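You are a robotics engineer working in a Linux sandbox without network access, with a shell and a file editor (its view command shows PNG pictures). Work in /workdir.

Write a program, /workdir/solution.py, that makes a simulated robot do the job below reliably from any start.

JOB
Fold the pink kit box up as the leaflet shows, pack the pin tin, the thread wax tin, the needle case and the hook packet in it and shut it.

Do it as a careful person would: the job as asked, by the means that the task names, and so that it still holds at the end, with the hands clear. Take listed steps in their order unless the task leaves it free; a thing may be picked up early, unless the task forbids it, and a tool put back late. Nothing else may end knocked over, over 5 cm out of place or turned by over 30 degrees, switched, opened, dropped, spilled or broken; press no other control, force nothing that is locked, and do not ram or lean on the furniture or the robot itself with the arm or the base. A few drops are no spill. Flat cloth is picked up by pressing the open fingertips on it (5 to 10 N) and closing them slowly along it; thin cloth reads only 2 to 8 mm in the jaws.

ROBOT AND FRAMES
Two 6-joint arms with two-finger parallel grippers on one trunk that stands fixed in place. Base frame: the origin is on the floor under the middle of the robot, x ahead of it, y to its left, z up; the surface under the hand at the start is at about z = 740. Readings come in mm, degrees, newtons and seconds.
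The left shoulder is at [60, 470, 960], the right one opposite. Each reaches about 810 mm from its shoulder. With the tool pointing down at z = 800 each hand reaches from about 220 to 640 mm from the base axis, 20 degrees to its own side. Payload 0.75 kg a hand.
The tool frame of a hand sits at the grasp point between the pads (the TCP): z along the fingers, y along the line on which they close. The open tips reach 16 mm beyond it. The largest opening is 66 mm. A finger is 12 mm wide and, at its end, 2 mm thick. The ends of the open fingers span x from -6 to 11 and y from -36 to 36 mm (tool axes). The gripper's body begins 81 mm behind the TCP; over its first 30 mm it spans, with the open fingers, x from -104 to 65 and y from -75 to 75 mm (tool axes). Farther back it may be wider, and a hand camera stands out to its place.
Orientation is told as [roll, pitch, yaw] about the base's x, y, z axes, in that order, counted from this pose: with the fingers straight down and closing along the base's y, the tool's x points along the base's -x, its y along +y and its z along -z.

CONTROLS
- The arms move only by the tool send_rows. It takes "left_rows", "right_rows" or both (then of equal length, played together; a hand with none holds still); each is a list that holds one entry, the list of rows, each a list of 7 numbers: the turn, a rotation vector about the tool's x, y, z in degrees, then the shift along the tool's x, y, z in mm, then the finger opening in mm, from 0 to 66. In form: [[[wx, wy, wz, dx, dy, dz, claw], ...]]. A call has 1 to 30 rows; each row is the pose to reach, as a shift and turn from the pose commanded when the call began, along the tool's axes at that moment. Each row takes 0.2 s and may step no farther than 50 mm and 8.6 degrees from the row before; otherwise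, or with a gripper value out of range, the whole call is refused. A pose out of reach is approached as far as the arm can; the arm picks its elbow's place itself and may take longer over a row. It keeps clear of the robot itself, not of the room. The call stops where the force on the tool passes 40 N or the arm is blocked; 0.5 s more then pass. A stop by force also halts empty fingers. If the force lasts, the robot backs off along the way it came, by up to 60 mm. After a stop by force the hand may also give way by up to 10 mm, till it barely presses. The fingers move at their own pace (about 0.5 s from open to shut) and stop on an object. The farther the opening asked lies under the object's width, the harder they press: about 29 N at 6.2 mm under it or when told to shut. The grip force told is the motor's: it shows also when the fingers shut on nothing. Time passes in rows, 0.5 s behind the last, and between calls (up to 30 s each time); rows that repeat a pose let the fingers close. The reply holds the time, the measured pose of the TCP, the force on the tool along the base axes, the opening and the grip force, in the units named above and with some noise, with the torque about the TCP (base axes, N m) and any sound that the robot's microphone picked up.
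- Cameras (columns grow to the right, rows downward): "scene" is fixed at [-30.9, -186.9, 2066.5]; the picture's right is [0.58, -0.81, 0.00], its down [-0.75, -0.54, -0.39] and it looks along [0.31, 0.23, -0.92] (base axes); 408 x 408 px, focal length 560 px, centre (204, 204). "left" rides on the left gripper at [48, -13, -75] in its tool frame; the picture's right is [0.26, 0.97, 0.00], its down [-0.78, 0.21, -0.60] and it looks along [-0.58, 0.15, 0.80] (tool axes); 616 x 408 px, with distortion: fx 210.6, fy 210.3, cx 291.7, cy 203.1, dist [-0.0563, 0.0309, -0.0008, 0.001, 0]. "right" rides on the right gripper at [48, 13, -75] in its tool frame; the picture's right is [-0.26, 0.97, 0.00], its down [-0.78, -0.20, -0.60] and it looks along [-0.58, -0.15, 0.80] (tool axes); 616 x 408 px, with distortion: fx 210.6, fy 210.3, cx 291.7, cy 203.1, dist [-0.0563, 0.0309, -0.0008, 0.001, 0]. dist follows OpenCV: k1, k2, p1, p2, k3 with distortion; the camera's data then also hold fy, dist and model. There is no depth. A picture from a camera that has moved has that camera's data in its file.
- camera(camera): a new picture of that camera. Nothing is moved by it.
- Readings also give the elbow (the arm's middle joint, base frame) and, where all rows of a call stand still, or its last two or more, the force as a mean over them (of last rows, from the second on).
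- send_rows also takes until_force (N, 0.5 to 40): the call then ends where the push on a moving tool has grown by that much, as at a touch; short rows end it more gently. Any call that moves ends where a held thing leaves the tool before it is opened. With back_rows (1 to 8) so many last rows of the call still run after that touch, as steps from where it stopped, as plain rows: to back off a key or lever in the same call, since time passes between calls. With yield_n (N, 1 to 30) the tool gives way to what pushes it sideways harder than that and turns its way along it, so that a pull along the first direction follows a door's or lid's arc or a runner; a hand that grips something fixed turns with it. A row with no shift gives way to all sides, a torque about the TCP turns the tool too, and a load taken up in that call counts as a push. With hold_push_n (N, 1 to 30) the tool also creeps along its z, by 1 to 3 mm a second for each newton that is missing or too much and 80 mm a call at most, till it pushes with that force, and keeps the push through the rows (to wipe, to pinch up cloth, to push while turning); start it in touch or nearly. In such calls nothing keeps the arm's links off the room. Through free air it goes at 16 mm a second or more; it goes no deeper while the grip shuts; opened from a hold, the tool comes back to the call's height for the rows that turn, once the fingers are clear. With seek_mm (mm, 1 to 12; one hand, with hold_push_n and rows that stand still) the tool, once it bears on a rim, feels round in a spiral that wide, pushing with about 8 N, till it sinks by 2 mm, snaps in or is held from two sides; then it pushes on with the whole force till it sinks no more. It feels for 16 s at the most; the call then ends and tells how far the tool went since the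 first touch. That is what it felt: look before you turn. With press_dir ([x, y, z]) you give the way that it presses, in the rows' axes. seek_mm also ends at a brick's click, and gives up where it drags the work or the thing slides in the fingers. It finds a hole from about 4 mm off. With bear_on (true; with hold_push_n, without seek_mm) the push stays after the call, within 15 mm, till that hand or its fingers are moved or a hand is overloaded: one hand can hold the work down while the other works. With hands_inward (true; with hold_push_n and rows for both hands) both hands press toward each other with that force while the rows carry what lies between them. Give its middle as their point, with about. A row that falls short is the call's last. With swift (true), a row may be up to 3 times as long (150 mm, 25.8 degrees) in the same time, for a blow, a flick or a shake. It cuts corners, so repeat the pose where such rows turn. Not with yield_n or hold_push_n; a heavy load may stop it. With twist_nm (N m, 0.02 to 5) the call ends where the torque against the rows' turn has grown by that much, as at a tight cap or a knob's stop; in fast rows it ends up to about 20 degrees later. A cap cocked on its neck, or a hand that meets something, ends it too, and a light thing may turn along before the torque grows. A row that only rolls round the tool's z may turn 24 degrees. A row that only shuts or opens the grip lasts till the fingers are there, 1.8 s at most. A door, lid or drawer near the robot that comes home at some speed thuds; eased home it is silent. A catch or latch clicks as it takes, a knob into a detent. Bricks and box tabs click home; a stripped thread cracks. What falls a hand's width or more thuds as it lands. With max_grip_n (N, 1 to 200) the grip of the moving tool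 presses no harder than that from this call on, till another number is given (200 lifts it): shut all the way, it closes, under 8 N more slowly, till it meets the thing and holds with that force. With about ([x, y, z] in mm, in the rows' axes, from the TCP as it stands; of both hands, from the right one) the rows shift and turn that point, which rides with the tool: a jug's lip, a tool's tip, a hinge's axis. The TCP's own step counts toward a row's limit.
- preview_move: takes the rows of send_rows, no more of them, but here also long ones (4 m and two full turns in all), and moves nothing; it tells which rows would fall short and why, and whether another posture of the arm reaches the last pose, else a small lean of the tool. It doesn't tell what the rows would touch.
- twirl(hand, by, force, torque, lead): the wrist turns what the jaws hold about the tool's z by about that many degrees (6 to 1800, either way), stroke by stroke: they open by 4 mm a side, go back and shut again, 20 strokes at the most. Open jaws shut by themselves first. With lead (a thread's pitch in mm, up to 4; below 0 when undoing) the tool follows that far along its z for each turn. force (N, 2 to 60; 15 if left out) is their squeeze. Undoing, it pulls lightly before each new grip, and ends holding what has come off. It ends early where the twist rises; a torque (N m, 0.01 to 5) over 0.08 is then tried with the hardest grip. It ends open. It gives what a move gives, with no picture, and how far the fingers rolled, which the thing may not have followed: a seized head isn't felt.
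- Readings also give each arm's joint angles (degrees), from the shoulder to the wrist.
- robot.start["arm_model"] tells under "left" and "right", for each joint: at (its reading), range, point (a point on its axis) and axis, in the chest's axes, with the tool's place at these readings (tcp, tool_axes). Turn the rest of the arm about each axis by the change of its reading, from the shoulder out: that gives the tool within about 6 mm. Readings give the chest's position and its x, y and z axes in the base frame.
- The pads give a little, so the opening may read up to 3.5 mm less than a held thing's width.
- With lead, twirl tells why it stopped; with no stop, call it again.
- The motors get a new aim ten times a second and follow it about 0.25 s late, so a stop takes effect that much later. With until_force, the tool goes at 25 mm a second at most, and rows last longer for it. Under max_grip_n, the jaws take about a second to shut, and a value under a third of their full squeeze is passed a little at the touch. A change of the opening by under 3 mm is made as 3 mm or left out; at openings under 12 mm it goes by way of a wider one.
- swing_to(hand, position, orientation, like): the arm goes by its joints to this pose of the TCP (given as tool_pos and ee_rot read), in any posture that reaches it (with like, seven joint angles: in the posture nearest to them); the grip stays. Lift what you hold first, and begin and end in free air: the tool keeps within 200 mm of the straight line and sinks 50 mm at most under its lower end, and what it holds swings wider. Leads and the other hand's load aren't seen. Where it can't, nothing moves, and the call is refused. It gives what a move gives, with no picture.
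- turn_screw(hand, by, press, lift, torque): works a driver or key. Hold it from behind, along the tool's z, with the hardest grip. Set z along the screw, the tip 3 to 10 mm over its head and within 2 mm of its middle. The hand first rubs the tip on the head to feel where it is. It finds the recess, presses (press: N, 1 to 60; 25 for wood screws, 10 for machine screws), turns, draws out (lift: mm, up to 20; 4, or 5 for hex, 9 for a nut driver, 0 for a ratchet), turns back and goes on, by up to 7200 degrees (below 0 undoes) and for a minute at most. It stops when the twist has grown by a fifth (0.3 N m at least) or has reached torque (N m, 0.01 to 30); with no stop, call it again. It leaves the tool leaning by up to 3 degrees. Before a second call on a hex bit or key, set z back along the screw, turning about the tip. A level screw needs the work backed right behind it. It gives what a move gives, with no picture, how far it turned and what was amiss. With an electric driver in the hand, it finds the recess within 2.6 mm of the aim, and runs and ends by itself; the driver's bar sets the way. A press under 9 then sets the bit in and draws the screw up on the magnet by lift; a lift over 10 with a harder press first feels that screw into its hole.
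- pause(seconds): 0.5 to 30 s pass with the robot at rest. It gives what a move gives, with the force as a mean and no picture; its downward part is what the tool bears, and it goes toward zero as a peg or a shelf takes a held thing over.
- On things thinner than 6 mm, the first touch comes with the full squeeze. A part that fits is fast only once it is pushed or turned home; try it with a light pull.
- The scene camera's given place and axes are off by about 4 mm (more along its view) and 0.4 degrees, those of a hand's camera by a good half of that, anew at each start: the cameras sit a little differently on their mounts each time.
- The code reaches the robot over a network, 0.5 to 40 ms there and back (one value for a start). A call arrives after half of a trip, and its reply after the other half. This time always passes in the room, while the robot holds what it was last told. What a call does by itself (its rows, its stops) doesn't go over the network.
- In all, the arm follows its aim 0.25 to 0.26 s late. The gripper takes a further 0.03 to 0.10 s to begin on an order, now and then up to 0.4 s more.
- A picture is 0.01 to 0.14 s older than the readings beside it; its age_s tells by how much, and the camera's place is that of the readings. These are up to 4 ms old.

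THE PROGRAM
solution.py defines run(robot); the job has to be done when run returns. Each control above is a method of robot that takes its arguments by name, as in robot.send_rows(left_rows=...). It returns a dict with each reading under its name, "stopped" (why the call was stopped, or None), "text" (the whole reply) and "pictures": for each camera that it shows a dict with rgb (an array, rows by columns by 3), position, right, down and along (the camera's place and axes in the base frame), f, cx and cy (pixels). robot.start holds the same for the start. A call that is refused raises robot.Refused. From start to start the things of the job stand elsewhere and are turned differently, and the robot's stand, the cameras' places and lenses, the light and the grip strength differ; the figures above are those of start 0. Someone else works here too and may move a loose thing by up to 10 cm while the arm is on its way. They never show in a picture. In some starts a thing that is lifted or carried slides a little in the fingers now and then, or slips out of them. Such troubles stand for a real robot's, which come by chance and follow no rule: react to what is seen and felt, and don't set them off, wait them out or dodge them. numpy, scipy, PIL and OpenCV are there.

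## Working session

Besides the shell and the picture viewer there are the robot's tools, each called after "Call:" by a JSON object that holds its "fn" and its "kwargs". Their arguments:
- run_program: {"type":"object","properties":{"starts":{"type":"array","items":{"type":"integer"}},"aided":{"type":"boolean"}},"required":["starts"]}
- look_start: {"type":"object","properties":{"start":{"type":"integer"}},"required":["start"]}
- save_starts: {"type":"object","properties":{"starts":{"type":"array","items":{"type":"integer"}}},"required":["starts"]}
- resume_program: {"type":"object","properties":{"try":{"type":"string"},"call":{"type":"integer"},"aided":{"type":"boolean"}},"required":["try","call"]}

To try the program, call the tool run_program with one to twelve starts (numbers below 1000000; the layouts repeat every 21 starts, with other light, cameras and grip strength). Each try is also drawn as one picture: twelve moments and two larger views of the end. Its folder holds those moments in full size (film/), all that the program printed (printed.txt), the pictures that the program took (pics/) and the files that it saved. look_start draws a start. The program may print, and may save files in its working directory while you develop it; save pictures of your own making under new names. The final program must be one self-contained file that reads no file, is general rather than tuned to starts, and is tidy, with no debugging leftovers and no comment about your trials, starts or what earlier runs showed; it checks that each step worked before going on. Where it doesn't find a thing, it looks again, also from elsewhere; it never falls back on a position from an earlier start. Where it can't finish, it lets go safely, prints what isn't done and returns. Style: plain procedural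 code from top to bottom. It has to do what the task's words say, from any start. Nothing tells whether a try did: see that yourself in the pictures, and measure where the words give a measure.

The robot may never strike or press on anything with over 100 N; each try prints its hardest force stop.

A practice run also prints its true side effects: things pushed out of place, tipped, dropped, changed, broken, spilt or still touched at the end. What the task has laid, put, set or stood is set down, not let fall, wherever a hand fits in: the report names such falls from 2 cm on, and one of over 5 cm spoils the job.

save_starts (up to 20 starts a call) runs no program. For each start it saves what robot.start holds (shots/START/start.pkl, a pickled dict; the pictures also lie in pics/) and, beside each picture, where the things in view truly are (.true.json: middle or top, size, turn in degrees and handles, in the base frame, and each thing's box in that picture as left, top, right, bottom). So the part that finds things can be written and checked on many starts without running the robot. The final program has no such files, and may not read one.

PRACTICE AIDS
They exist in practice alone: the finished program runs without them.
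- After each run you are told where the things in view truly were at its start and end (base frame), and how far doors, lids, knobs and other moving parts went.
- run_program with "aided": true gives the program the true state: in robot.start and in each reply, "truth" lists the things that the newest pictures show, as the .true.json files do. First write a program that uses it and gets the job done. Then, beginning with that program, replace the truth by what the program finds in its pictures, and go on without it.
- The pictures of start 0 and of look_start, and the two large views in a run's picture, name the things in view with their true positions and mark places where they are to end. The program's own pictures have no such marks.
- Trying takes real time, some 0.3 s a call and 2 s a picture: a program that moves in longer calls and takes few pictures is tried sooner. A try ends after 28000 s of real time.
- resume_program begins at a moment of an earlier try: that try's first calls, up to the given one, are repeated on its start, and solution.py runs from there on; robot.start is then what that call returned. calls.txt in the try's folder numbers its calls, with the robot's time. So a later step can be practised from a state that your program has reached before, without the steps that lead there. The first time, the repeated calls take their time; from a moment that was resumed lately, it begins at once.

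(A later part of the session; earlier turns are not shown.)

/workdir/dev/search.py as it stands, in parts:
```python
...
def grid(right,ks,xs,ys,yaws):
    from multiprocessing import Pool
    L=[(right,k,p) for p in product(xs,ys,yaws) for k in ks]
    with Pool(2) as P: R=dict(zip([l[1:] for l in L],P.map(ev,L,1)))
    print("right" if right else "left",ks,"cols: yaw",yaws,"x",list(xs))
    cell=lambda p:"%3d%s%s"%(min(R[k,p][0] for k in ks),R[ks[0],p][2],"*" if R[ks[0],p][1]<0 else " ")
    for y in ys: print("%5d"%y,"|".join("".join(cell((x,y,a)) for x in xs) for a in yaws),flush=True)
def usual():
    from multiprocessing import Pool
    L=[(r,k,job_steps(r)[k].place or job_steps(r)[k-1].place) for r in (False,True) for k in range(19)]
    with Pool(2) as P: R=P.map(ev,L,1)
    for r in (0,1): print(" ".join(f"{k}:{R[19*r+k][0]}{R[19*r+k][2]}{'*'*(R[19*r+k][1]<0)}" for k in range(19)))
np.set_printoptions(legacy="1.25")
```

```bash
cd /workdir && cat src/b_vision.py
```

```text
# ---------------------------------------------------------------- pictures

def camera_given(picture):
    axes = np.stack([picture["right"], picture["down"], picture["along"]], 1)
    return np.array(picture["position"], float), Rotation.from_matrix(axes).as_matrix()


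def lens(picture):
    K = np.array([[picture["f"], 0, picture["cx"] - 0.5], [0, picture.get("fy", picture["f"]), picture["cy"] - 0.5],
                  [0, 0, 1]])
    return K, np.array(picture.get("dist", np.zeros(5)), float)


def undistort(picture, pixels):
    """Pixels as points of the ideal image plane, one unit before the camera."""
    if len(pixels) == 0:
        return np.zeros((0, 2))
    pixels = np.array(pixels, float).reshape(-1, 1, 2)
    return cv2.undistortPointsIter(pixels, *lens(picture), None, None, (3, 15, 1e-4)).reshape(-1, 2)


def colours(picture):
    """The smoothed picture and its log ratios red/green and blue/green, balanced on the cutting mat."""
    image = cv2.GaussianBlur(picture["rgb"].astype(np.float32), (0, 0), 0.9) + 2
    red, blue = np.log(image[..., 0] / image[..., 1]), np.log(image[..., 2] / image[..., 1])
    mat = (red < -0.25) & (red > -0.65) & (blue < -0.1) & (blue > -0.45) & (image[..., 1] > 50)
    if mat.sum() > 1500:
        red, blue = red - np.median(red[mat]) - 0.44, blue - np.median(blue[mat]) - 0.23
    return image, red, blue


def card_and_mat(image, red, blue):
    card = (red > 0.14) & (red < 0.6) & (blue > -0.12) & (blue < 0.13) & (image[..., 0] > 70)
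    return card, (red < -0.17) & (blue < -0.08) & (image[..., 1] > 35)


def find_edges(picture, layer, least, bright, dark):
    """Edges of a layer between two masks, on the ideal image plane, with normals toward the dark side."""
    gx, gy = (cv2.Sobel(layer, cv2.CV_32F, *d) / 8 for d in ((1, 0), (0, 1)))
    strength = np.hypot(gx, gy)
    rows, cols = (i + 4 for i in np.nonzero(strength[4:-4, 4:-4] > least))
    pixels, peak = np.stack([cols, rows], 1).astype(float), strength[rows, cols]
    normals = -np.stack([gx[rows, cols], gy[rows, cols]], 1) / peak[:, None]

    def beside(values, step, order=0):
        return map_coordinates(values, (pixels + step * normals).T[::-1], order=order, mode="nearest")

    before, after = beside(strength, -1, 1), beside(strength, 1, 1)
    keep = (peak > before) & (peak >= after) & beside(bright, -2.5) & beside(dark, 2.5)
    shift = 0.5 * (before - after) / np.minimum(before - 2 * peak + after, -1e-6)
    pixels, normals = (pixels + shift[:, None] * normals)[keep], normals[keep]
    points = undistort(picture, pixels)
    along = undistort(picture, pixels + normals[:, ::-1] * [-1, 1]) - points
    return points, along[:, ::-1] * [1, -1] / np.linalg.norm(along, axis=1, keepdims=True)


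def find_flutes(picture, image, red, blue):
    """The pale flutes that show in the card's cut edges, on the ideal image plane."""
    green, card = image[..., 1], card_and_mat(image, red, blue)[0].astype(np.uint8)
    peaks = (green == cv2.dilate(green, np.ones((3, 3)))) & (cv2.morphologyEx(green, cv2.MORPH_OPEN, np.ones((11, 11))) < 0.8 * green)
    pale = (abs(red) < 0.11) & (blue > -0.3) & (blue < 0.06) & (green > 70)
    return undistort(picture, np.argwhere(peaks & pale & (cv2.dilate(card, np.ones((11, 11))) > 0))[:, ::-1])


def robot_parts(image):
    return (image.max(2) < 110) & (np.ptp(image, axis=2) < 22)


# ---------------------------------------------------------------- the estimate
# One Gaussian estimate holds the box's pose, its crease angles, and the errors of the arms and cameras.

def state_slots():
    sizes = {"box": 6, "creases": len(NAMES), "scene": 6}
    for hand in HANDS:
        sizes.update({(hand, "offset"): 6, (hand, "play"): 6, (hand, "mount"): 6, (hand, "sag"): 2})
    ends = np.cumsum(list(sizes.values()))
    return {name: np.arange(end - n, end) for (name, n), end in zip(sizes.items(), ends)}, ends[-1]


SLOT, STATE_SIZE = state_slots()
PLACE = SLOT["box"][[0, 1, 5]]
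Fit = namedtuple("Fit", "mean cov base worth share")
FLUTE_WORTH = 5
PLAY = vec(0.3, 0.15, 0.2, 0.3, 0.3, 0.35)


def begin_estimate(start):
    spread = np.zeros(STATE_SIZE)
    spread[SLOT["box"]] = [30, 30, 0.1, 0.03, 0.03, 8]
    spread[SLOT["creases"]] = 0.1
    spread[SLOT["scene"]] = [4, 4, 7, 0.4, 0.4, 0.4]
    for hand in HANDS:
        spread[SLOT[hand, "offset"]] = [1.5, 1.5, 1.5, 3, 3, 3]
        spread[SLOT[hand, "play"]] = PLAY
        spread[SLOT[hand, "mount"]] = [2, 2, 3.5, 0.3, 0.3, 0.3]
        spread[SLOT[hand, "sag"]] = 0.7
        p, R = read_pose(start, hand)
        o, C = camera_given(start["pictures"][hand])
        state["mount", hand] = (o - p) @ R, R.T @ C
    state["mean"], state["cov"], state["base"] = np.zeros(STATE_SIZE), np.diag(spread ** 2), "floor"
    state["things"], state["packed"], state["fallen"] = {}, set(), set()


def read_pose(reply, hand):
    R = Rotation.from_euler("xyz", reply[hand + "_ee_rot"], degrees=True).as_matrix()
    return np.array(reply[hand + "_tool_pos"], float), R @ np.diag([-1.0, 1.0, -1.0])


def reset(slots, mean, spread):
    """Forget what is known of some entries of the estimate."""
    state["cov"][slots, :] = state["cov"][:, slots] = 0
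    state["mean"][slots], state["cov"][slots, slots] = mean, np.square(spread)


def loosen(slots, spread):
    state["cov"][slots, slots] += np.square(spread)


def joint_error(hand, q, x):
    """True minus read joint angles."""
    error = x[SLOT[hand, "offset"]] + x[SLOT[hand, "play"]]
    error[1:3] += x[SLOT[hand, "sag"]] * (np.sin(np.radians([q[1] + 11, q[1] + q[2]])) - 0.8)
    return error


def true_from_read(hand, p, R, x=None):
    q = inverse(hand, p, R)
    return forward(hand, q + joint_error(hand, q, state["mean"] if x is None else x))


def box_pose(x=None):
    box = (state["mean"] if x is None else x)[SLOT["box"]]
    return box[:3] + UP * TABLE, turn([box[3], box[4], 0]) @ rot_z(box[5])


def box_place():
    return state["mean"][PLACE]


def angle(name):
    return state["mean"][SLOT["creases"][INDEX[name]]]


def creases(changed=()):
    """All crease angles, some of them changed."""
    angles = state["mean"][SLOT["creases"]].copy()
    for name, value in dict(changed).items():
        angles[INDEX[name]] = value
    return angles


def camera_pose(view, x=None):
    """Where the camera of a view truly was."""
    x = state["mean"] if x is None else x
    if view["camera"] == "scene":
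        (o, C), error = camera_given(view["picture"]), x[SLOT["scene"]]
        return o + error[:3], turn(error[3:]) @ C
    hand = view["camera"]
    (p, R), (o, C), error = true_from_read(hand, *view["read"], x), state["mount", hand], x[SLOT[hand, "mount"]]
    return p + R @ (o + error[:3]), R @ turn(error[3:]) @ C


def camera_in_box(view, x):
    (o, C), (b, B) = camera_pose(view, x), box_pose(x)
    return (o - b) @ B, B.T @ C


def camera_jacobian(view, x):
    """How the camera's place and axes in the box frame change with the estimate."""
    camera = view["camera"]
    own = [SLOT["scene"]] if camera == "scene" else [SLOT[camera, part] for part in ("offset", "mount", "sag")]
    o, C = camera_in_box(view, x)
    J = np.zeros((6, STATE_SIZE))
    for i in np.concatenate([SLOT["box"], *own]):
        o1, C1 = camera_in_box(view, x + 0.01 * (np.arange(STATE_SIZE) == i))
        W = C1 @ C.T
        J[:, i] = np.r_[o1 - o, W[2, 1], W[0, 2], W[1, 0]] / 0.01
    if camera != "scene":
        J[:, SLOT[camera, "play"]] = J[:, SLOT[camera, "offset"]]
    return J


def model_edges(frames, o, C, f, cut):
    """The box's outline, or the middles of its cut edges, as a camera sees them:
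    panels, points in the box frame, image points and outward normals."""
    R, t = frames[0][EDGE_PANEL], frames[1][EDGE_PANEL]
    eye = np.einsum("nij,ni->nj", R, o - t) - EDGE_POINT
    rim_seen = eye[:, 0] * EDGE_TANGENT[:, 1] - eye[:, 1] * EDGE_TANGENT[:, 0] > 0
    flat = EDGE_POINT + np.outer(np.sign(eye[:, 2]) * np.where(rim_seen, -1, 1), UP * CARD / 2 * (not cut))
    points = np.einsum("nij,nj->ni", R, flat) + t
    seen, tangent = (points - o) @ C, np.einsum("nij,nj->ni", R, EDGE_TANGENT) @ C
    image = seen[:, :2] / np.maximum(seen[:, 2:], 1)
    along = tangent[:, :2] - image * tangent[:, 2:]
    normals = along[:, ::-1] * [-1, 1] * np.sign(eye[:, 2:]) / (np.linalg.norm(along, axis=1, keepdims=True) + 1e-9)
    k = np.nonzero((seen[:, 2] > 20) & (abs(image) < 2.2).all(1) & (rim_seen & CUT_EDGE | (not cut)))[0]
    depth = cast(frames, o, np.c_[image[k] + normals[k] * 1.5 / f * (not cut), np.ones(len(k))] @ C.T)
    k = k[depth > seen[k, 2] - 4 if cut else np.isinf(depth)]
    return EDGE_PANEL[k], points[k], image[k], normals[k]


def edge_residuals(view, x, reach):
    """Match the view's edges and flutes to the model: residuals (pixels), their Jacobian, and what each counts."""
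    frames, (o, C), f = panel_frames(x[SLOT["creases"]]), camera_in_box(view, x), view["picture"]["f"]
    matches = [(np.zeros(0, int), np.zeros((0, 3)), np.zeros((0, 2)), np.zeros((0, 2)), np.zeros((0, 2)), np.zeros(0))]
    for cut, (seen, facing) in enumerate((view["edges"], (view["flutes"], 0 * view["flutes"]))):
        panel, points, image, normals = model_edges(frames, o, C, f, cut)
        if len(panel) and len(seen):
            gap, j = cKDTree(np.c_[image * f, normals * reach * (not cut)]).query(np.c_[seen * f, facing * reach])
            matches.append((panel[j], points[j], image[j], normals[j] / (1 + cut), seen, (gap < reach) * FLUTE_WORTH ** cut))
    panel, points, image, normals, seen, counts = map(np.concatenate, zip(*matches))
    gradient = np.c_[normals, -(normals * image).sum(1)] @ C.T * f / ((points - o) @ C[:, 2:])
    J = np.c_[-gradient, np.cross(gradient, points - o)] @ camera_jacobian(view, x)
    for i in range(1, len(NAMES)):
        _, crease, way, _ = PANELS[NAMES[i]]
        axis, pivot = frames[0][i] @ vec(way[1], -way[0], 0), frames[0][i] @ vec(*crease, 0) + frames[1][i]
        moved = MOVED_BY[panel, i] - MOVED_BY[INDEX[state["base"]], i]
        J[:, SLOT["creases"][i]] = np.radians(np.cross(points - pivot, gradient) @ axis) * moved
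    return ((image - seen) * normals).sum(1) * f, J, counts


def fit_view(view, prior=None, cov=None):
    """The estimate, or a guess in its place, as one view would change it."""
    prior, information = state["mean"] if prior is None else prior, np.linalg.inv(state["cov"] if cov is None else cov)
    x = prior.copy()
    for scale in (16, 10, 6, 4, 2.5, 1.5, 1, 1):
        residual, J, counts = edge_residuals(view, x, 3 * scale + 6)
        weight = counts / (1 + (residual / scale) ** 2) ** 2 / (10 * scale ** 2)
        H = information + J.T @ (J * weight[:, None])
        x -= np.linalg.solve(H, J.T @ (weight * residual) + information @ (x - prior))
    matched = counts[abs(residual) < 1.5]
    return Fit(x, np.linalg.inv(H), state["base"], matched.sum(), ((matched == 1).sum() + 40) / (len(view["edges"][0]) + 40))


def other_guesses():
    """The estimate with a crease that was just worked at other angles, or with the box shifted."""
    mean, cov = state["mean"], state["cov"]
    spread = np.sqrt(np.diag(cov))
    for i in SLOT["creases"][spread[SLOT["creases"]] > 4]:
        yield from ((np.where(np.arange(STATE_SIZE) == i, bend, mean), cov) for bend in (2, 30, 60, 90) if abs(bend - mean[i]) > 12)
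    wide = cov.copy()
    wide[PLACE, PLACE] += [64, 64, 9]
    yield mean, wide
    for i in PLACE:
        yield from ((mean + shift * wide[i] / np.sqrt(wide[i, i]), wide) for shift in (-2, 2))


def best_fit(view):
    """The fit of the estimate to a view, unless another guess explains clearly more."""
    fit = fit_view(view)
    for guess in other_guesses():
        if fit.worth > 0.92 * len(view["edges"][0]) + FLUTE_WORTH * len(view["flutes"]) - 10:
            break
        rival = fit_view(view, *guess)
        if rival.worth > 1.04 * fit.worth + 12:
            fit = rival
    return fit


def adopt(fit):
    state["mean"], state["cov"], state["base"] = fit[:3]


def fit_fingers(hand, picture, claw):
    """Learn where a hand's camera sits from the outline of the fingertips; tells whether they were made out."""
    image = colours(picture)[0]
    dark = robot_parts(image)
    edge, edge_normal = find_edges(picture, image.mean(2), 5, ~dark, dark)
    corners = np.array([(-9.7, 2.2, -6), (-2, 0, 16), (7.5, 0, 16), (7.5, 3.2, 16), (12.1, 12.2, -6)]) + [0, claw / 2, 0]
    lines = [(s, corners[i] * [1, s, 1], corners[i + 1] * [1, s, 1]) for s in (-1, 1) for i in (0, 1, 3)]
    points = np.vstack([np.linspace(a, b, 24)[2:-2] for _, a, b in lines])
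    tangents = np.repeat([s * (b - a) for s, a, b in lines], 20, 0)
    (o, C), slots, f = state["mount", hand], SLOT[hand, "mount"], picture["f"]
    prior, information, x = state["mean"], np.linalg.inv(state["cov"]), state["mean"].copy()
    for scale in (8, 5, 3, 2, 1, 1):
        eye, axes = o + x[slots[:3]], turn(x[slots[3:]]) @ C
        seen, tangent = (points - eye) @ axes, tangents @ axes
        image = seen[:, :2] / seen[:, 2:]
        normals = (tangent[:, :2] - image * tangent[:, 2:])[:, ::-1] * [-1, 1]
        normals /= np.linalg.norm(normals, axis=1, keepdims=True)
        gap, j = cKDTree(np.c_[edge * f, edge_normal * 25]).query(np.c_[image * f, normals * 25])
        residual = ((image - edge[j]) * normals).sum(1) * f
        gradient = np.c_[normals, -(normals * image).sum(1)] @ axes.T * f / seen[:, 2:]
        J = np.zeros((len(points), STATE_SIZE))
        J[:, slots] = np.c_[-gradient, np.radians(np.cross(gradient, points - eye))]
        weight = (gap < 3 * scale + 3) / (1 + (residual / scale) ** 2) ** 2 / (3 * scale ** 2)
        H = information + J.T @ (J * weight[:, None])
        x -= np.linalg.solve(H, J.T @ (weight * residual) + information @ (x - prior))
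    found = ((gap < 5) & (abs(residual) < 1)).reshape(6, -1).mean(1).min() > 0.4
    if found:
        state["mean"], state["cov"] = x, np.linalg.inv(H)
    return found


def make_view(camera, picture, reply):
    layers = colours(picture)
    return {"camera": camera, "picture": picture, "colours": layers,
            "edges": find_edges(picture, layers[0][..., 0], 5, *card_and_mat(*layers)), "flutes": find_flutes(picture, *layers),
            "read": None if camera == "scene" else read_pose(reply, camera)}


def pixels_of(view, points):
    """Where points of the base frame lie in a view's picture; those behind the camera or far aside, outside it."""
    o, C = camera_pose(view)
    seen = (np.reshape(points, (-1, 3)) - o) @ C
    pixels = cv2.projectPoints(seen, np.zeros(3), np.zeros(3), *lens(view["picture"]))[0].reshape(-1, 2)
    pixels[(seen[:, 2] < 5) | (abs(seen[:, :2]).max(1) > 2.2 * seen[:, 2])] = -99
    return pixels


def on_plane(view, layer, xs, ys, z):
    """A layer of a picture as it lies on a level plane; rows go along x and columns along y."""
    grid = np.stack(np.meshgrid(xs, ys, [z], indexing="ij"), -1)
    return cv2.remap(layer.astype(np.float32), pixels_of(view, grid).astype(np.float32).reshape(len(xs), -1, 2), None,
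                     cv2.INTER_LINEAR)


def box_candidates(view, yaws, cell=6):
    """Places (x, y, yaw) at which the card, folded as it is, covers most of the pink in a view; the best first."""
    card, hidden = card_and_mat(*view["colours"])[0], robot_parts(view["colours"][0])
    xs, ys = np.arange(-120, 960, cell), np.arange(-840, 780, cell)
    pink = on_plane(view, np.where(card, 1, np.where(hidden, 0, -1)), xs, ys, TABLE)
    eye, cloud, found = camera_pose(view)[0] - box_pose()[0], card_cloud(creases()), []
    for yaw in yaws:
        points = cloud @ rot_z(yaw).T
        cells = np.round((points[:, :2] - np.outer(points[:, 2] / eye[2], eye[:2])) / cell).astype(int)
        shadow = np.zeros(np.ptp(cells, axis=0) + 1, np.float32)
        shadow[tuple((cells - cells.min(0)).T)] = 1
        cover = cv2.matchTemplate(pink, cv2.morphologyEx(shadow, cv2.MORPH_CLOSE, np.ones((3, 3))), cv2.TM_CCORR)
        corner = np.unravel_index(cover.argmax(), cover.shape) - cells.min(0)
        found.append((cover.max(), vec(xs[0] + corner[0] * cell, ys[0] + corner[1] * cell, yaw)))
    return [place for _, place in sorted(found, key=lambda entry: -entry[0])]


def box_is_near(place, spread):
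    reset(PLACE, place, [spread, spread, spread / 2])


def find_box(view, yaws):
    """Search a whole view for the box, which may lie on its floor or its lid once the back wall is folded;
    tells whether a place was found that explains the card's edges."""
    before, fits = Fit(state["mean"].copy(), state["cov"].copy(), state["base"], 0, 0), []
    for state["base"] in ("floor", "back") if state["clicks"] else ("floor",):
        places = []
        for place in box_candidates(view, yaws)[:5]:
            box_is_near(place, 12)
            places.append(fit_view(view))
        box_is_near(max(places, key=lambda fit: fit.worth).mean[PLACE], 8)
        fits += [*places, best_fit(view)]
    fit = max(fits, key=lambda fit: fit.worth)
    found = fit.share > 0.75 and fit.worth > 100
    adopt(fit if found else before)
    say("find_box", view["camera"], found, fit.base, [(round(f.worth), round(f.share, 2)) for f in fits[5::6]], len(view["edges"][0]), est_line(), "TRUE", truth_line())
    return found


# ---------------------------------------------------------------- the notions
# Each is known by its colour and outline; its place is the middle of its foot and its turn.

Thing = namedtuple("Thing", "length width height red blue brightness")
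BOARD = "notions board"
THINGS = {
    BOARD: Thing(240, 160, 8, (-0.06, 0.16), (-0.42, -0.19), 70),
    "pin tin": Thing(50, 50, 18, (-2, -0.36), (-0.12, 0.2), 50),
    "thread wax tin": Thing(44, 44, 18, (-0.08, 0.26), (-2, -0.56), 60),
    "needle case": Thing(85, 28, 18, (0.02, 0.7), (0.2, 2), 25),
    "hook packet": Thing(65, 40, 18, (-0.1, 0.17), (-0.19, 0.1), 125)}
NOTIONS = list(THINGS)[1:]


def footprint(name, yaw):
    length, width = THINGS[name][:2]
    if length == width:
        return np.array([(rot_z(deg) @ vec(length / 2, 0, 0))[:2] for deg in range(0, 360, 10)])
    return np.array([(1, 1), (-1, 1), (-1, -1), (1, -1)]) * [length / 2, width / 2] @ rot_z(yaw)[:2, :2].T


def lies_within(point, centre, yaw, length, width):
    return (abs((point - centre) @ rot_z(yaw))[:2] < [length / 2, width / 2]).all()


def support_at(point):
    """The height of what a thing stands on."""
    if lies_within(point, box_pose()[0], box_place()[2], 193, 143):
        return TABLE + CARD
    on_board = BOARD in state["things"] and lies_within(point, *state["things"][BOARD], *THINGS[BOARD][:2])
    return TABLE + THINGS[BOARD].height * on_board


def match_thing(view, name, near, reach, yaws, cell):
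    """How well (up to 2) a thing's top stands out at its best place within reach of a point, and that place."""
    thing, (image, red, blue) = THINGS[name], view["colours"]
    own = ((thing.red[0] < red) & (red < thing.red[1]) & (thing.blue[0] < blue) & (blue < thing.blue[1])
           & (image[..., 1] > thing.brightness))
    half = int((np.hypot(thing.length, thing.width) / 2 + 26) / cell)
    xs, ys = (near[i] + cell * np.arange(-(reach[i] // cell) - half, reach[i] // cell + half + 1) for i in (0, 1))
    layer = on_plane(view, np.where(own, 1, np.where(robot_parts(image), 0, -1)), xs, ys, near[2] + thing.height)
    layer = cv2.morphologyEx(layer, cv2.MORPH_CLOSE, np.ones((9 // cell,) * 2))
    eye, found = camera_pose(view)[0] - near, []

    def filled(points):
        hull = cv2.convexHull(np.round((points[:, ::-1] / cell + half) * 16).astype(np.int32))
        return cv2.fillConvexPoly(np.zeros((2 * half + 1,) * 2, np.float32), hull, 1, shift=4)

    for yaw in yaws if thing.length > thing.width else [0]:
        outline = footprint(name, yaw)
        top, whole = filled(outline), filled(np.vstack([outline, outline + eye[:2] * thing.height / eye[2]]))
        ring = cv2.dilate(whole, np.ones((1 + 2 * (7 // cell),) * 2)) - whole
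        score = cv2.matchTemplate(layer, top / top.sum() - ring / ring.sum(), cv2.TM_CCORR)
        i, j = np.unravel_index(score.argmax(), score.shape)
        found.append((score[i, j], vec(xs[i + half], ys[j + half], near[2]), yaw))
    return max(found, key=lambda entry: entry[0])


def find_things(view, *names):
    """Search the table in a view for some things, and note their places; tells whether all were seen."""
    seen = 0
    for name in names:
        _, point, yaw = match_thing(view, name, vec(410, 0, TABLE + 4), (225, 450), range(0, 180, 6), 3)
        point[2] = TABLE if name == BOARD else support_at(point)
        score, point, yaw = match_thing(view, name, point, (14, 14), yaw + np.arange(-7.5, 8, 1.5), 1)
        say("thing", name, round(score, 2), point, yaw, "TRUE", TRUTH.get(name, {}).get("centre"), TRUTH.get(name, {}).get("yaw"))
        if score > (0.85 if name == BOARD else 1.3):
            state["things"][name], seen = (point, yaw), seen + 1
    return seen == len(names)


def thing_cloud(name):
    """Points that cover a thing's top."""
    point, yaw = state["things"][name]
    outline = footprint(name, yaw)
    rim = np.vstack([np.linspace(a, b, 2 + int(np.linalg.norm(b - a) / 6)) for a, b in zip(outline, np.roll(outline, 1, 0))])
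    points = np.vstack([rim * share for share in np.linspace(1, 0.2, 5)])
    return np.c_[points, np.full(len(points), THINGS[name].height)] + point
```

```bash
cd /workdir && cat src/dbg.py dev/mk.py dev/mock.py dev/plan1.py dev/load.py dev/ed.py dev/sheet.py dev/x_probe.py
```

```text
import pickle, time, copy, warnings
warnings.simplefilter("ignore")
np.set_printoptions(precision=1, suppress=True, linewidth=200)
OUT = open("dbg.txt", "w")
def say(*a): print(" ".join(" ".join(map(str, a)).split()).replace("[ ", "[").replace(" ]", "]"), file=OUT, flush=True)
CALLS = [0]
TRUTH = {}
QUIET = []
TN = {"floor": "", "front": " front wall", "rim": " wall top", "inner": " inner wall", "back": " back wall", "lid": " lid", "flap": " lid flap"}
for s_, n_ in ((-1, " left"), (1, " right")):
    TN.update({("side", s_): n_ + " side", ("front ear", s_): n_ + " front ear", ("back ear", s_): n_ + " back ear", ("wing", s_): n_ + " lid wing"})
def short(n): return n if isinstance(n, str) else n[0][0] + n[0].split()[-1][0:2] + "-+"[n[1] > 0]
class Spy:
    def __init__(s, r): s.r = r; s.start = r.start; s.Refused = r.Refused; s.note(r.start)
    def note(s, r):
        if r.get("truth"):
            TRUTH.clear(); TRUTH.update({t["name"]: t for t in r["truth"]})
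    def __getattr__(s, n):
        def f(**k):
            CALLS[0] += 1
            r = getattr(s.r, n)(**k); s.note(r)
            extra = [l for l in r["text"].split("\n") if not l.startswith(("time_s", "left_", "right_", "chest", "left joints", "right joints", "taken", "stops so far"))]
            if extra: say("  [%d]" % CALLS[0], " | ".join(extra))
            return r
        return f
def truth_line():
    b = TRUTH.get("pink kit box")
    return (f"({b['centre'][0]:.0f},{b['centre'][1]:.0f},{b['centre'][2]-740:.0f},{b['yaw']:.0f}" + (f",t{b['tilt']}) " if b['tilt'] else ") ") if b else "") + " ".join(f"{short(n)}={TRUTH['pink kit box' + TN[n]]['now']:.0f}" for n in NAMES[1:] if n not in QUIET and "pink kit box" + TN[n] in TRUTH and abs(TRUTH['pink kit box' + TN[n]]['now']) > .5)
def est_line():
    return f"{state['mean'][SLOT['box']][[0,1,5]]} " + " ".join(f"{short(n)}={angle(n):.0f}" for n in NAMES[1:] if n not in QUIET and abs(angle(n)) > .5)
def tip_now(h, finger):
    p, R, w, _ = hand_pose(h); b, B = box_pose()
    return np.r_[((p + R @ fingertip(finger, w) - b) @ B)[:2], (finger_edges(finger, w) @ R[2]).min() + p[2] - 740]
def tell(hand, tag="", finger=0):
    p, R = hand_pose(hand)[:2]; b, B = box_pose(); r = state["reply"]
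    say(f"[{CALLS[0]}] {tag} {hand[0]} tip{tip_now(hand, finger)} err{(p-aimed_pose(hand)[0])@B} F{np.linalg.norm(r[hand+'_contact_force']):.0f} w{r[hand+'_gripper_width']} g{r[hand+'_grip_force']} {truth_line()}")
def cheat():
    state["mean"][SLOT["creases"][1:]] = [TRUTH["pink kit box" + TN[n]]["now"] if "pink kit box" + TN[n] in TRUTH else angle(n) for n in NAMES[1:]]
def plan_line(p):
    np.set_printoptions(precision=1, suppress=True, linewidth=200, legacy="1.25")
    h='' if p.hold is None else ' hold '+str(p.hold) if not isinstance(p.hold, Pose) else ' hold %s l%.0f'%((p.hold.p+p.hold.R@TIP)[:2].round().astype(int),np.degrees(np.arccos(-p.hold.R[2,2])))
    c = p.choice
    if isinstance(c, Pose): c = '%s l%.0f'%((c.p+c.R@TIP)[:2].round().astype(int),np.degrees(np.arccos(-c.R[2,2])))
    elif isinstance(c[0], Edge): c = (c[0].spot, *c[1:])
    return 'PLAN %.0f/%.0f %s %s%s'%(p.worth,p.room,p.hand[0],c,h)
def project(view, X):
    o, C = camera_pose(view); Y = (np.atleast_2d(X) - o) @ C
    uv = cv2.projectPoints(Y, np.zeros(3), np.zeros(3), *lens(view["picture"]))[0].reshape(-1, 2)
    uv[(Y[:, 2] < 5) | (abs(Y[:, :2] / Y[:, 2:]).max(1) > 2.2)] = -99
    return uv
def overlay(view, name):
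    im = view["picture"]["rgb"][..., ::-1].copy(); b, B = box_pose(); o, C = camera_in_box(view, state["mean"])
    pts = np.vstack([model_edges(panel_frames(state["mean"][SLOT["creases"]]), o, C, view["picture"]["f"], c)[1][::1 + c] for c in (0, 1)])
    if len(pts):
        for u, v in project(view, pts @ B.T + b):
            if 0 <= u < im.shape[1] - 1 and 0 <= v < im.shape[0] - 1: im[int(round(v)), int(round(u))] = (0, 255, 255)
    cv2.putText(im, name, (4, 14), 0, .5, (255, 255, 0))
    cv2.imwrite(f"o_{CALLS[0]:03d}_{view['camera']}.png", im)
def peek(camera, tag=""):
    pic = state["robot"].camera(camera=camera)["pictures"][camera]
    im = pic["rgb"][..., ::-1].copy(); cv2.putText(im, f"{CALLS[0]} {tag}", (4, 14), 0, .5, (255, 255, 0))
    cv2.imwrite(f"o_{CALLS[0]:03d}_{camera}.png", im)
_look = look
LASTVIEW = [None]
_take_view = take_view
def take_view(camera): LASTVIEW[0] = _take_view(camera); return LASTVIEW[0]
CHEAT = [False]
def look(camera, *a, **k):
    pre = {k: copy.deepcopy(state[k]) for k in ("mean", "cov", "base", "things", ("mount", "left"), ("mount", "right"))}
    try: v = _look(camera, *a, **k)
    except Mishap: overlay(LASTVIEW[0], "LOST"); raise
    finally:
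        w = LASTVIEW[0]; pic = dict(w["picture"]); pic["rgb"] = cv2.imencode(".png", pic["rgb"])[1]
        pickle.dump((pre, camera, pic, w["read"], dict(TRUTH), STEP[0]), open(f"v_{CALLS[0]:03d}.pkl", "wb"))
    overlay(v, str(CALLS[0]))
    say(f"[{CALLS[0]}] look {camera} {v['fit'].share:.2f}/{len(v['edges'][0])} EST {est_line()}  TRUE {truth_line()}")
    if CHEAT[0]: cheat()
    return v
STEP = [0]
def checkpoint(name, attempt=0):
    tag = f"{STEP[0]:02d}" + (f"_{attempt}" if attempt else "") + "x" * (DEPTH[0] > 1) if " " in name else name
    pickle.dump(({k: tuple(v) if isinstance(v, Pose) else v for k, v in state.items() if k != "robot"}, CALLS[0]), open(f"cp_{tag}.pkl", "wb")); say(f"CP {tag} call {CALLS[0]} t={state['reply']['time_s']:.0f}")
def restore(robot, blob):
    import base64, zlib
    st, CALLS[0] = pickle.loads(zlib.decompress(base64.b64decode(blob))); state.clear(); state["base"] = "floor"; state["things"] = {}; state["clicks"] = 2; state.update({"packed": set(), "fallen": set(), "inset": 0, ("strained", "left"): True, ("strained", "right"): True}); state.update(st); state["robot"] = Spy(robot)
    for h in HANDS: state["hold", h] = Pose(*state["hold", h]) if state.get(("hold", h)) else None
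_carry_out = carry_out
def carry_out(step):
    QUIET[:] = [n for n in NAMES if n not in step.worked and not (step.worked and PANELS[step.worked[0]][0] == n)] if "inner" not in step.worked else [n for n in NAMES if n[0] in ("back ear", "wing") or n in ("flap",)]
    if "shut" in step.what: QUIET[:] = [n for n in NAMES if n[0] in ("front ear",)]
    DEPTH[0] += 1
    try: _carry_out(step)
    finally: DEPTH[0] -= 1
    if DEPTH[0]: return
    QUIET[:] = []; say("DONE", step.what, "EST", est_line(), "TRUE", truth_line()); STEP[0] += 1
    if STEP[0] == LAST[0]: checkpoint("next step"); raise Trouble("dev stop")
LAST = [99]; DEPTH = [0]
_run = run
def run(robot):
    if BLOB is None: return _run(Spy(robot))
    restore(robot, BLOB); STEP[0] = FIRST
    try:
        if "right" not in state: state["right"] = False
        for step in job_steps(state["right"])[FIRST:]: carry_out(step)
    except (Trouble, Mishap) as e: say("STOP", e); print("STOP", e)
    free_hands(); peek("scene")
_job_steps = job_steps
def job_steps(right): state["right"] = right; return _job_steps(right)
"""usage: mk.py [run step [last]] [+extra.py] -> solution.py"""
import sys,glob,base64,zlib,pickle
a=[x for x in sys.argv[1:] if x[0]!='+']; extra=[x[1:] for x in sys.argv[1:] if x[0]=='+']
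s=''.join(open(f).read() for f in sorted(glob.glob('src/?_*.py')))+open('src/dbg.py').read()
if len(a)>1:
    d=sorted(glob.glob(f'runs/{a[0]}*'))[-1]; tag,_,first=a[1].partition(':')
    st,n=pickle.load(open(f'{d}/cp_{tag}.pkl','rb'));st['reply']={k:v for k,v in st['reply'].items() if k not in('pictures','truth')}
    s+='BLOB=%r\nFIRST=%d\n'%(base64.b64encode(zlib.compress(pickle.dumps((st,n)))),int(first or tag[:2]));print('resume',d,'at call',n)
    if len(a)>2: s+='LAST[0]=%s\n'%a[2]
else: s+='BLOB=None\n'+('LAST[0]=%s\n'%a[0] if a else '')
open('solution.py','w').write(s+''.join(open(f).read() for f in extra)); compile(open('solution.py').read(),'s','exec')
"""kinematic smoke test: mock.py start"""
import sys,os,pickle,inspect
os.makedirs('/tmp/mock',exist_ok=True); src=open('/workdir/solution.py').read(); os.chdir('/tmp/mock')
exec(compile(src,'solution.py','exec'))
N=int(sys.argv[1]); S=pickle.load(open(f'/workdir/shots/{N}/start.pkl','rb'))
class Mock:
    class Refused(Exception): pass
    def __init__(s): s.start=S; s.r={k:v for k,v in S.items() if k!='pictures'}; s.rows=0
    def send_rows(s,**k):
        r=dict(s.r); r['text']=''; r['stopped']=None; stack=[f.function for f in inspect.stack(0)]
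        for h in HANDS:
            if h+'_rows' in k:
                rows=np.array(k[h+'_rows'][0]); assert len(rows)<=30
                full=np.vstack([np.zeros(7),rows]); assert np.linalg.norm(np.diff(full[:,3:6],axis=0),axis=1).max()<=50
                assert max(np.linalg.norm(rotvec(turn(a[:3]).T@turn(b[:3]))) for a,b in zip(full,full[1:]))<=8.6
                p,R=read_pose(r,h); p,R=p+R@rows[-1,3:6],R@turn(rows[-1,:3])
                r[h+'_tool_pos']=p; r[h+'_ee_rot']=Rotation.from_matrix(R@np.diag([-1.,1,-1])).as_euler('xyz',degrees=True)
                w=rows[-1,6]
                if w<1 and 'pack' in stack: w=THINGS[[f for f in inspect.stack(0) if f.function=='pack'][0].frame.f_locals['name']].width-1
                elif w<1 and 'roll_top_over' in stack: w=8.5
                elif w<1 and 'take_hold' in stack: w=2.5
                r[h+'_gripper_width']=w; r[h+'_grip_force']=8
        r['time_s']+=0.5+0.2*len(rows)
        if 'seat_inner_wall' in stack: r['text']='heard: click'
        s.r=r; return r
    def pause(s,seconds): s.r=dict(s.r,time_s=s.r['time_s']+seconds); return s.r
    def camera(s,camera): return dict(s.r,pictures=S['pictures'],text='')
def look(c):
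    if 'drag_blank' in [f.function for f in inspect.stack(0)][:2]: box_is_near(inspect.stack(0)[1].frame.f_locals['goal'],3)
    return take_view(c)
def peek(*a): pass
def seek(*n):
    for c in ('scene','left'): _ft(make_view(c,S['pictures'][c],S),*n)
_ft=find_things
def find_things(v,*n):
    fr=inspect.stack(0)[1]
    if fr.function=='pack': b,B=box_pose(); state['things'][n[0]]=b+B@vec(*SPOTS[n[0]][:2],CARD),box_place()[2]+SPOTS[n[0]][2]
    return True
def seen_in_hand(*a): return 0
_pb=place_box
def run_():
    global get_bearings
    run(Mock())
run_()
print(''.join(l for l in open('dbg.txt') if 'PLAN' in l or 'MISHAP' in l or '====' in l) if len(sys.argv)>2 else '', CALLS, state['reply']['time_s'])
exec(open('/workdir/dev/lib.py').read())
import time
class Rb: pass
r=Rb(); r.start=pickle.load(open('/workdir/shots/9/start.pkl','rb')); begin(r)
def put(x,y,yaw): state['mean'][SLOT['box']]=[x,y,0,0,0,yaw]
def setc(d): state['mean'][SLOT['creases']]=0; state['mean'][SLOT['creases']]=creases(d)
def show(p):
    if p is None: return '-'
    h='' if p.hold is None else ' hold '+str(p.hold) if not isinstance(p.hold, Pose) else ' hold %s l%.0f'%((p.hold.p+p.hold.R@TIP)[:2].round().astype(int),np.degrees(np.arccos(-p.hold.R[2,2])))
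    return '%.0f/%.0f %s %s%s'%(p.worth,p.room,p.hand[0],p.choice,h)
def extent():
    b,B=box_pose(); c=card_cloud(creases())@B.T+b; return c.min(0)[:2].round().astype(int),c.max(0)[:2].round().astype(int)
exec(open('/workdir/dev/lib.py').read())
import json
def say(*a): pass
TRUTH={}
def load(f):
    p=json.load(open(f[:-4]+'.json')); p['rgb']=cv2.imread(f)[...,::-1].copy(); return p
def load_cp(f):
    st,n=pickle.load(open(f,'rb')); state.clear(); state.update(st)
def view_of(f):
    p=load(f); cam=f.split('_')[-1][:-4]
    if cam=='scene': return make_view(cam,p,None)
    o,C=camera_given(p); mo,mC=state['mount',cam]; R=C@mC.T
    return make_view(cam,p,{cam+'_tool_pos':o-R@mo,cam+'_ee_rot':Rotation.from_matrix(R@np.diag([-1.,1,-1])).as_euler('xyz',degrees=True)})
def draw(v,tag=''):
    im=v['picture']['rgb'][...,::-1].copy(); b,B=box_pose(); o,C=camera_in_box(v,state['mean']); K,D=lens(v['picture'])
    for c,col in ((0,(0,255,255)),(1,(255,255,0))):
        pts=model_edges(panel_frames(creases()),o,C,v['picture']['f'],c)[1]
        if len(pts):
            for u,w in pixels_of(v,pts@B.T+b):
                if 0<=u<im.shape[1]-1 and 0<=w<im.shape[0]-1: im[int(round(w)),int(round(u))]=col
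    for pts,col,r in ((v['flutes'],(255,0,0),1),(v['edges'][0],(0,0,255),0)):
        if len(pts):
            for u,w in cv2.projectPoints(np.c_[pts,np.ones(len(pts))],np.zeros(3),np.zeros(3),K,D)[0].reshape(-1,2): cv2.circle(im,(int(round(u)),int(round(w))),r,col,-1)
    cv2.putText(im,tag,(4,14),0,.5,(255,255,0)); return np.pad(im,((0,0),(0,616-im.shape[1]),(0,0)))
def sheet(ims,c=3,s=.9):
    while len(ims)%c: ims.append(ims[0]*0)
    cv2.imwrite('/workdir/view/a.png',cv2.resize(np.vstack([np.hstack(ims[i:i+c]) for i in range(0,len(ims),c)]),None,fx=s,fy=s,interpolation=cv2.INTER_AREA))
def sub(f,a,b):
    f='/workdir/src/'+[x for x in __import__('os').listdir('/workdir/src') if x.startswith(f) and x.endswith('.py')][0]
    s=open(f).read(); assert s.count(a)==1,(f,a,s.count(a)); open(f,'w').write(s.replace(a,b))
def redef(f,name,new):
    """replace a top-level def"""
    import re
    f='/workdir/src/'+[x for x in __import__('os').listdir('/workdir/src') if x.startswith(f) and x.endswith('.py')][0]
    s=open(f).read(); a=s.index('def %s('%name) if s.startswith('def %s('%name) else s.index('\ndef %s('%name)+1
    m=re.search(r'\n\n\n(?=\S)',s[a:]); b=a+m.start() if m else len(s.rstrip('\n'))
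    open(f,'w').write(s[:a]+new.strip('\n')+s[b:] if new.strip() else s[:a]+s[b:].lstrip('\n'))
"""usage: sheet.py run [first last] [cols] -> view/a.png"""
import sys,glob,cv2,numpy as np
d=sorted(glob.glob(f'runs/{sys.argv[1]}*'))[-1];a=sys.argv[2:]
fs=sorted(glob.glob(d+'/o_*.png'),key=lambda f:int(f.split('/')[-1].split('_')[1]));num=lambda f:int(f.split('/')[-1].split('_')[1])
if a and ',' in a[0]: fs=[f for f in fs if str(num(f)) in a[0].split(',')];a=[0,0]+a[1:]
elif a: fs=[f for f in fs if int(a[0])<=num(f)<=int(a[1])]
c=int(a[2]) if len(a)>2 else 3;s=float(a[3]) if len(a)>3 else .8
ims=[cv2.imread(f) for f in fs];ims=[np.pad(i,((0,0),(0,616-i.shape[1]),(0,0))) for i in ims]
while len(ims)%c: ims.append(ims[0]*0)
cv2.imwrite('view/a.png',cv2.resize(np.vstack([np.hstack(ims[i:i+c]) for i in range(0,len(ims),c)]),None,fx=s,fy=s,interpolation=cv2.INTER_AREA if s<1 else cv2.INTER_CUBIC));print(len(fs))

def run(robot):
    r = Spy(robot); begin(r)
    for hand in HANDS: swing(hand, parked(hand))
    def show(tag, h="right"): say(tag, state["reply"][h + "_tool_pos"], state["reply"][h + "_ee_rot"])
    show("parked")
    say(robot.preview_move(right_rows=[[[0, 0, 0, 0, 0, 10, 66]]]))
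    for k in range(3):
        state["reply"] = robot.swing_to(hand="right", position=[270, -370, 1010], orientation=[0, 0, 0]); show("swing_to"); say(state["reply"]["text"])
        for j in range(2):
            state["reply"] = robot.send_rows(right_rows=[[[0, 0, 0, 0, 0, 0, 66]] * 3]); show(" still")
    rng = np.random.default_rng(0); out = []
    C = (vec(270, -370, 1010), leaning(0, 0, 0))
    t0 = time.time()
    for k in range(500):
        R = leaning(rng.uniform(-180, 180), rng.uniform(0, 55), rng.uniform(-80, 80))
        y, z = rng.uniform(-300, 200), rng.uniform(690, 860)
        xs = [x for x in np.arange(480, 150, -2.0)]
        gap = [room_platform(hand_balls("right", vec(x, y, z), R, 50)) for x in xs[::4]]
        i = next((i for i, g in enumerate(gap) if g < 45), None)
        if i is None or i == 0: continue
        x0 = xs[4 * i]; poses = [(vec(x0 + 20, y, z + 60), R)] + [(vec(x0 - 3 * j, y, z), R) for j in range(28)]
        if min(joint_margin("right", *p) for p in poses) < 3: continue
        rows = [np.r_[rotvec(C[1].T @ Rr), (p - C[0]) @ C[1], 50].tolist() for p, Rr in poses]
        try: txt = robot.preview_move(right_rows=[rows])["text"]
        except Exception as e: txt = str(e)
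        out.append((poses, txt))
    pickle.dump(out, open("probe.pkl", "wb")); say(len(out), time.time() - t0)
    for o in out[:4]: say(o[1])
def room_platform(balls):
    c, r = balls
    return (np.hypot(np.maximum(c[:, 0] - PLATFORM_EDGE, 0), np.maximum(c[:, 2] - PLATFORM_TOP, 0)) - r).min()
```

```bash
cd /workdir && sed -i "s/'\*'\*(R\[19\*r+k\]\[1\]<0)/'*'*int(R[19*r+k][1]<0)/" dev/search.py && cat dev/lib.py && OMP_NUM_THREADS=1 python3 -c "
exec(open('dev/search.py').read())
import time;t=time.time()
usual();print(time.time()-t)"
```

```text
import glob,pickle,sys
exec(''.join(open(f).read() for f in sorted(glob.glob('/workdir/src/?_*.py'))))
np.set_printoptions(precision=2,suppress=True,linewidth=200)
def jac(h,q):
    p,R=forward(h,q);J=np.zeros((6,6))
    for j in range(6):
        p1,R1=forward(h,q+1e-3*(np.arange(6)==j));J[:,j]=np.r_[(p1-p)/1000,np.radians(rotvec(R1@R.T))]/np.radians(1e-3)
    return J
0:15r 1:19r 2:25r 3:24r 4:18r 5:24r 6:24r 7:25r 8:20r 9:-9- 10:18l 11:25l 12:20r 13:25l 14:25l 15:25l 16:25l 17:23l 18:25r
0:25l 1:15r 2:14l 3:15l 4:19r 5:16r 6:24l* 7:10l 8:9l 9:-9- 10:18r 11:25l 12:20r 13:25l 14:25l 15:25l 16:25l 17:23l 18:25r
11.431065797805786
```

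```bash
cd /workdir && OMP_NUM_THREADS=1 timeout 570 python3 -c "
exec(open('dev/search.py').read())
import time;t=time.time()
grid(False,[9],range(300,440,40),range(-200,80,40),[-100,-75,-50,-25,0,25])
print(time.time()-t)
grid(True,[9],range(300,440,40),range(-160,120,40),[155,180,205,230,255,280])
print(time.time()-t)"
```

```text
left [9] cols: yaw [-100, -75, -50, -25, 0, 25] x [300, 340, 380, 420]
 -200  -9-  -9x  -9x  -9x | -6r  -9x  -9x  -9x | -9x  -9-  -9x  -9x | -9x  -9-  -9-  -9x | -9x  -3r   3r  -4r | -9x  -9x  -9x  10r 
 -160  -9-  -9x  -9x  -9x | -8r  -9x  -9x  -9x | -9x  -9-  -9x  -9x | -9x  -9-  -9-  -9x | -9x  -3r  -6r  -7r | -9x  -9x  -9x  10r 
 -120  -9-  -9x  -9x  -9x | -9r  -9x  -9x  -9x | -9x   4l  -9x  -9x | -9x* -9-* -9-  -9x | -9x* -9-* -9-* -9-*| -9x  -9x  -9x   6r*
  -80  -9r  -9x  -9x  -9x | -9-  -9x  -9x  -9x | -9x  -6l  -9x  -9x | -9x* -9l* -9-* -9x*| -9x* -9-* -9l* -9-*| -9x  -9x* -9x* -9r*
  -40  -9-  -9x  -9x  -9x | -9-  -9x  -9x  -9x | -9x* -9-* -9x* -9x*| -9x* -9-* -9-* -9x*| -9x* -9-* -9l* -9l*| -9x* -9x* -9x* -9-*
    0  -9-  -9x  -9x  -9x | -9l  -9x  -9x  -9x | -9x* -9-* -9x* -9x*| -9x* -9-* -9-* -9x*| -9x* -9-* -9-* -9-*| -9x* -9x* -9x* -9-*
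   40  -9-  -9x  -9x  -9x | -9-* -9x* -9x* -9x*| -9x* -9-* -9x* -9x*| -9x* -9-* -9-* -9x*| -9x* -9-* -9-* -9-*| -9x* -9x* -9x* -9-*
42.96129322052002
right [9] cols: yaw [155, 180, 205, 230, 255, 280] x [300, 340, 380, 420]
 -160  -9x  -9x  -9x  -9- | -9x  -9-  -9-  -9- | -9x  -9-  -9-  -9- | -9x  -9-  -9x  -9x | -9-  -9x  -9x  -9x | -1r  -9x  -9x  -9x 
 -120  -9x  -9x  -9x  -9- | -9x  -9-  -9-  -9- | -9x  -9-  -9-  -9x | -9x  -9-  -9x  -9x | -9-  -9x  -9x  -9x | -7r  -9x  -9x  -9x 
  -80  -9x  -9x  -9x  -9- | -9x  -9-  -9-  -9- | -9x  -9-  -9-  -9x | -9x  -9-  -9x  -9x | -7r  -9x  -9x  -9x | -9-  -9x  -9x  -9x 
  -40  -9x  -9x  -9x  -9- | -9x  -9-  -9-  -9- | -9x  -9-  -9-  -9x | -9x  -9-  -9x  -9x | -9r  -9x  -9x  -9x | -9-  -9x  -9x  -9x 
    0  -9x  -9x  -9x  -9- | -9x  -9-  -9-  -9- | -9x  -9-  -9-  -9x | -9x  -9-  -9x  -9x | -9r  -9x  -9x  -9x | -9-  -9x  -9x  -9x 
   40  -9x  -9x  -9x  -9- | -9x  -9-  -9r  -9r | -9x  -9-  -9-  -9x | -9x  -9-  -9x  -9x | -9-  -9x  -9x  -9x | -9-* -9x* -9x  -9x 
   80  -9x  -9x  -9x* -9l*| -9x  -9-  -9r  -9- | -9x* -9r* -9-* -9x | -9x  -6r* -9x* -9x*| -9-  -9x* -9x* -9x*| -9-* -9x* -9x* -9x*
75.72516894340515
```

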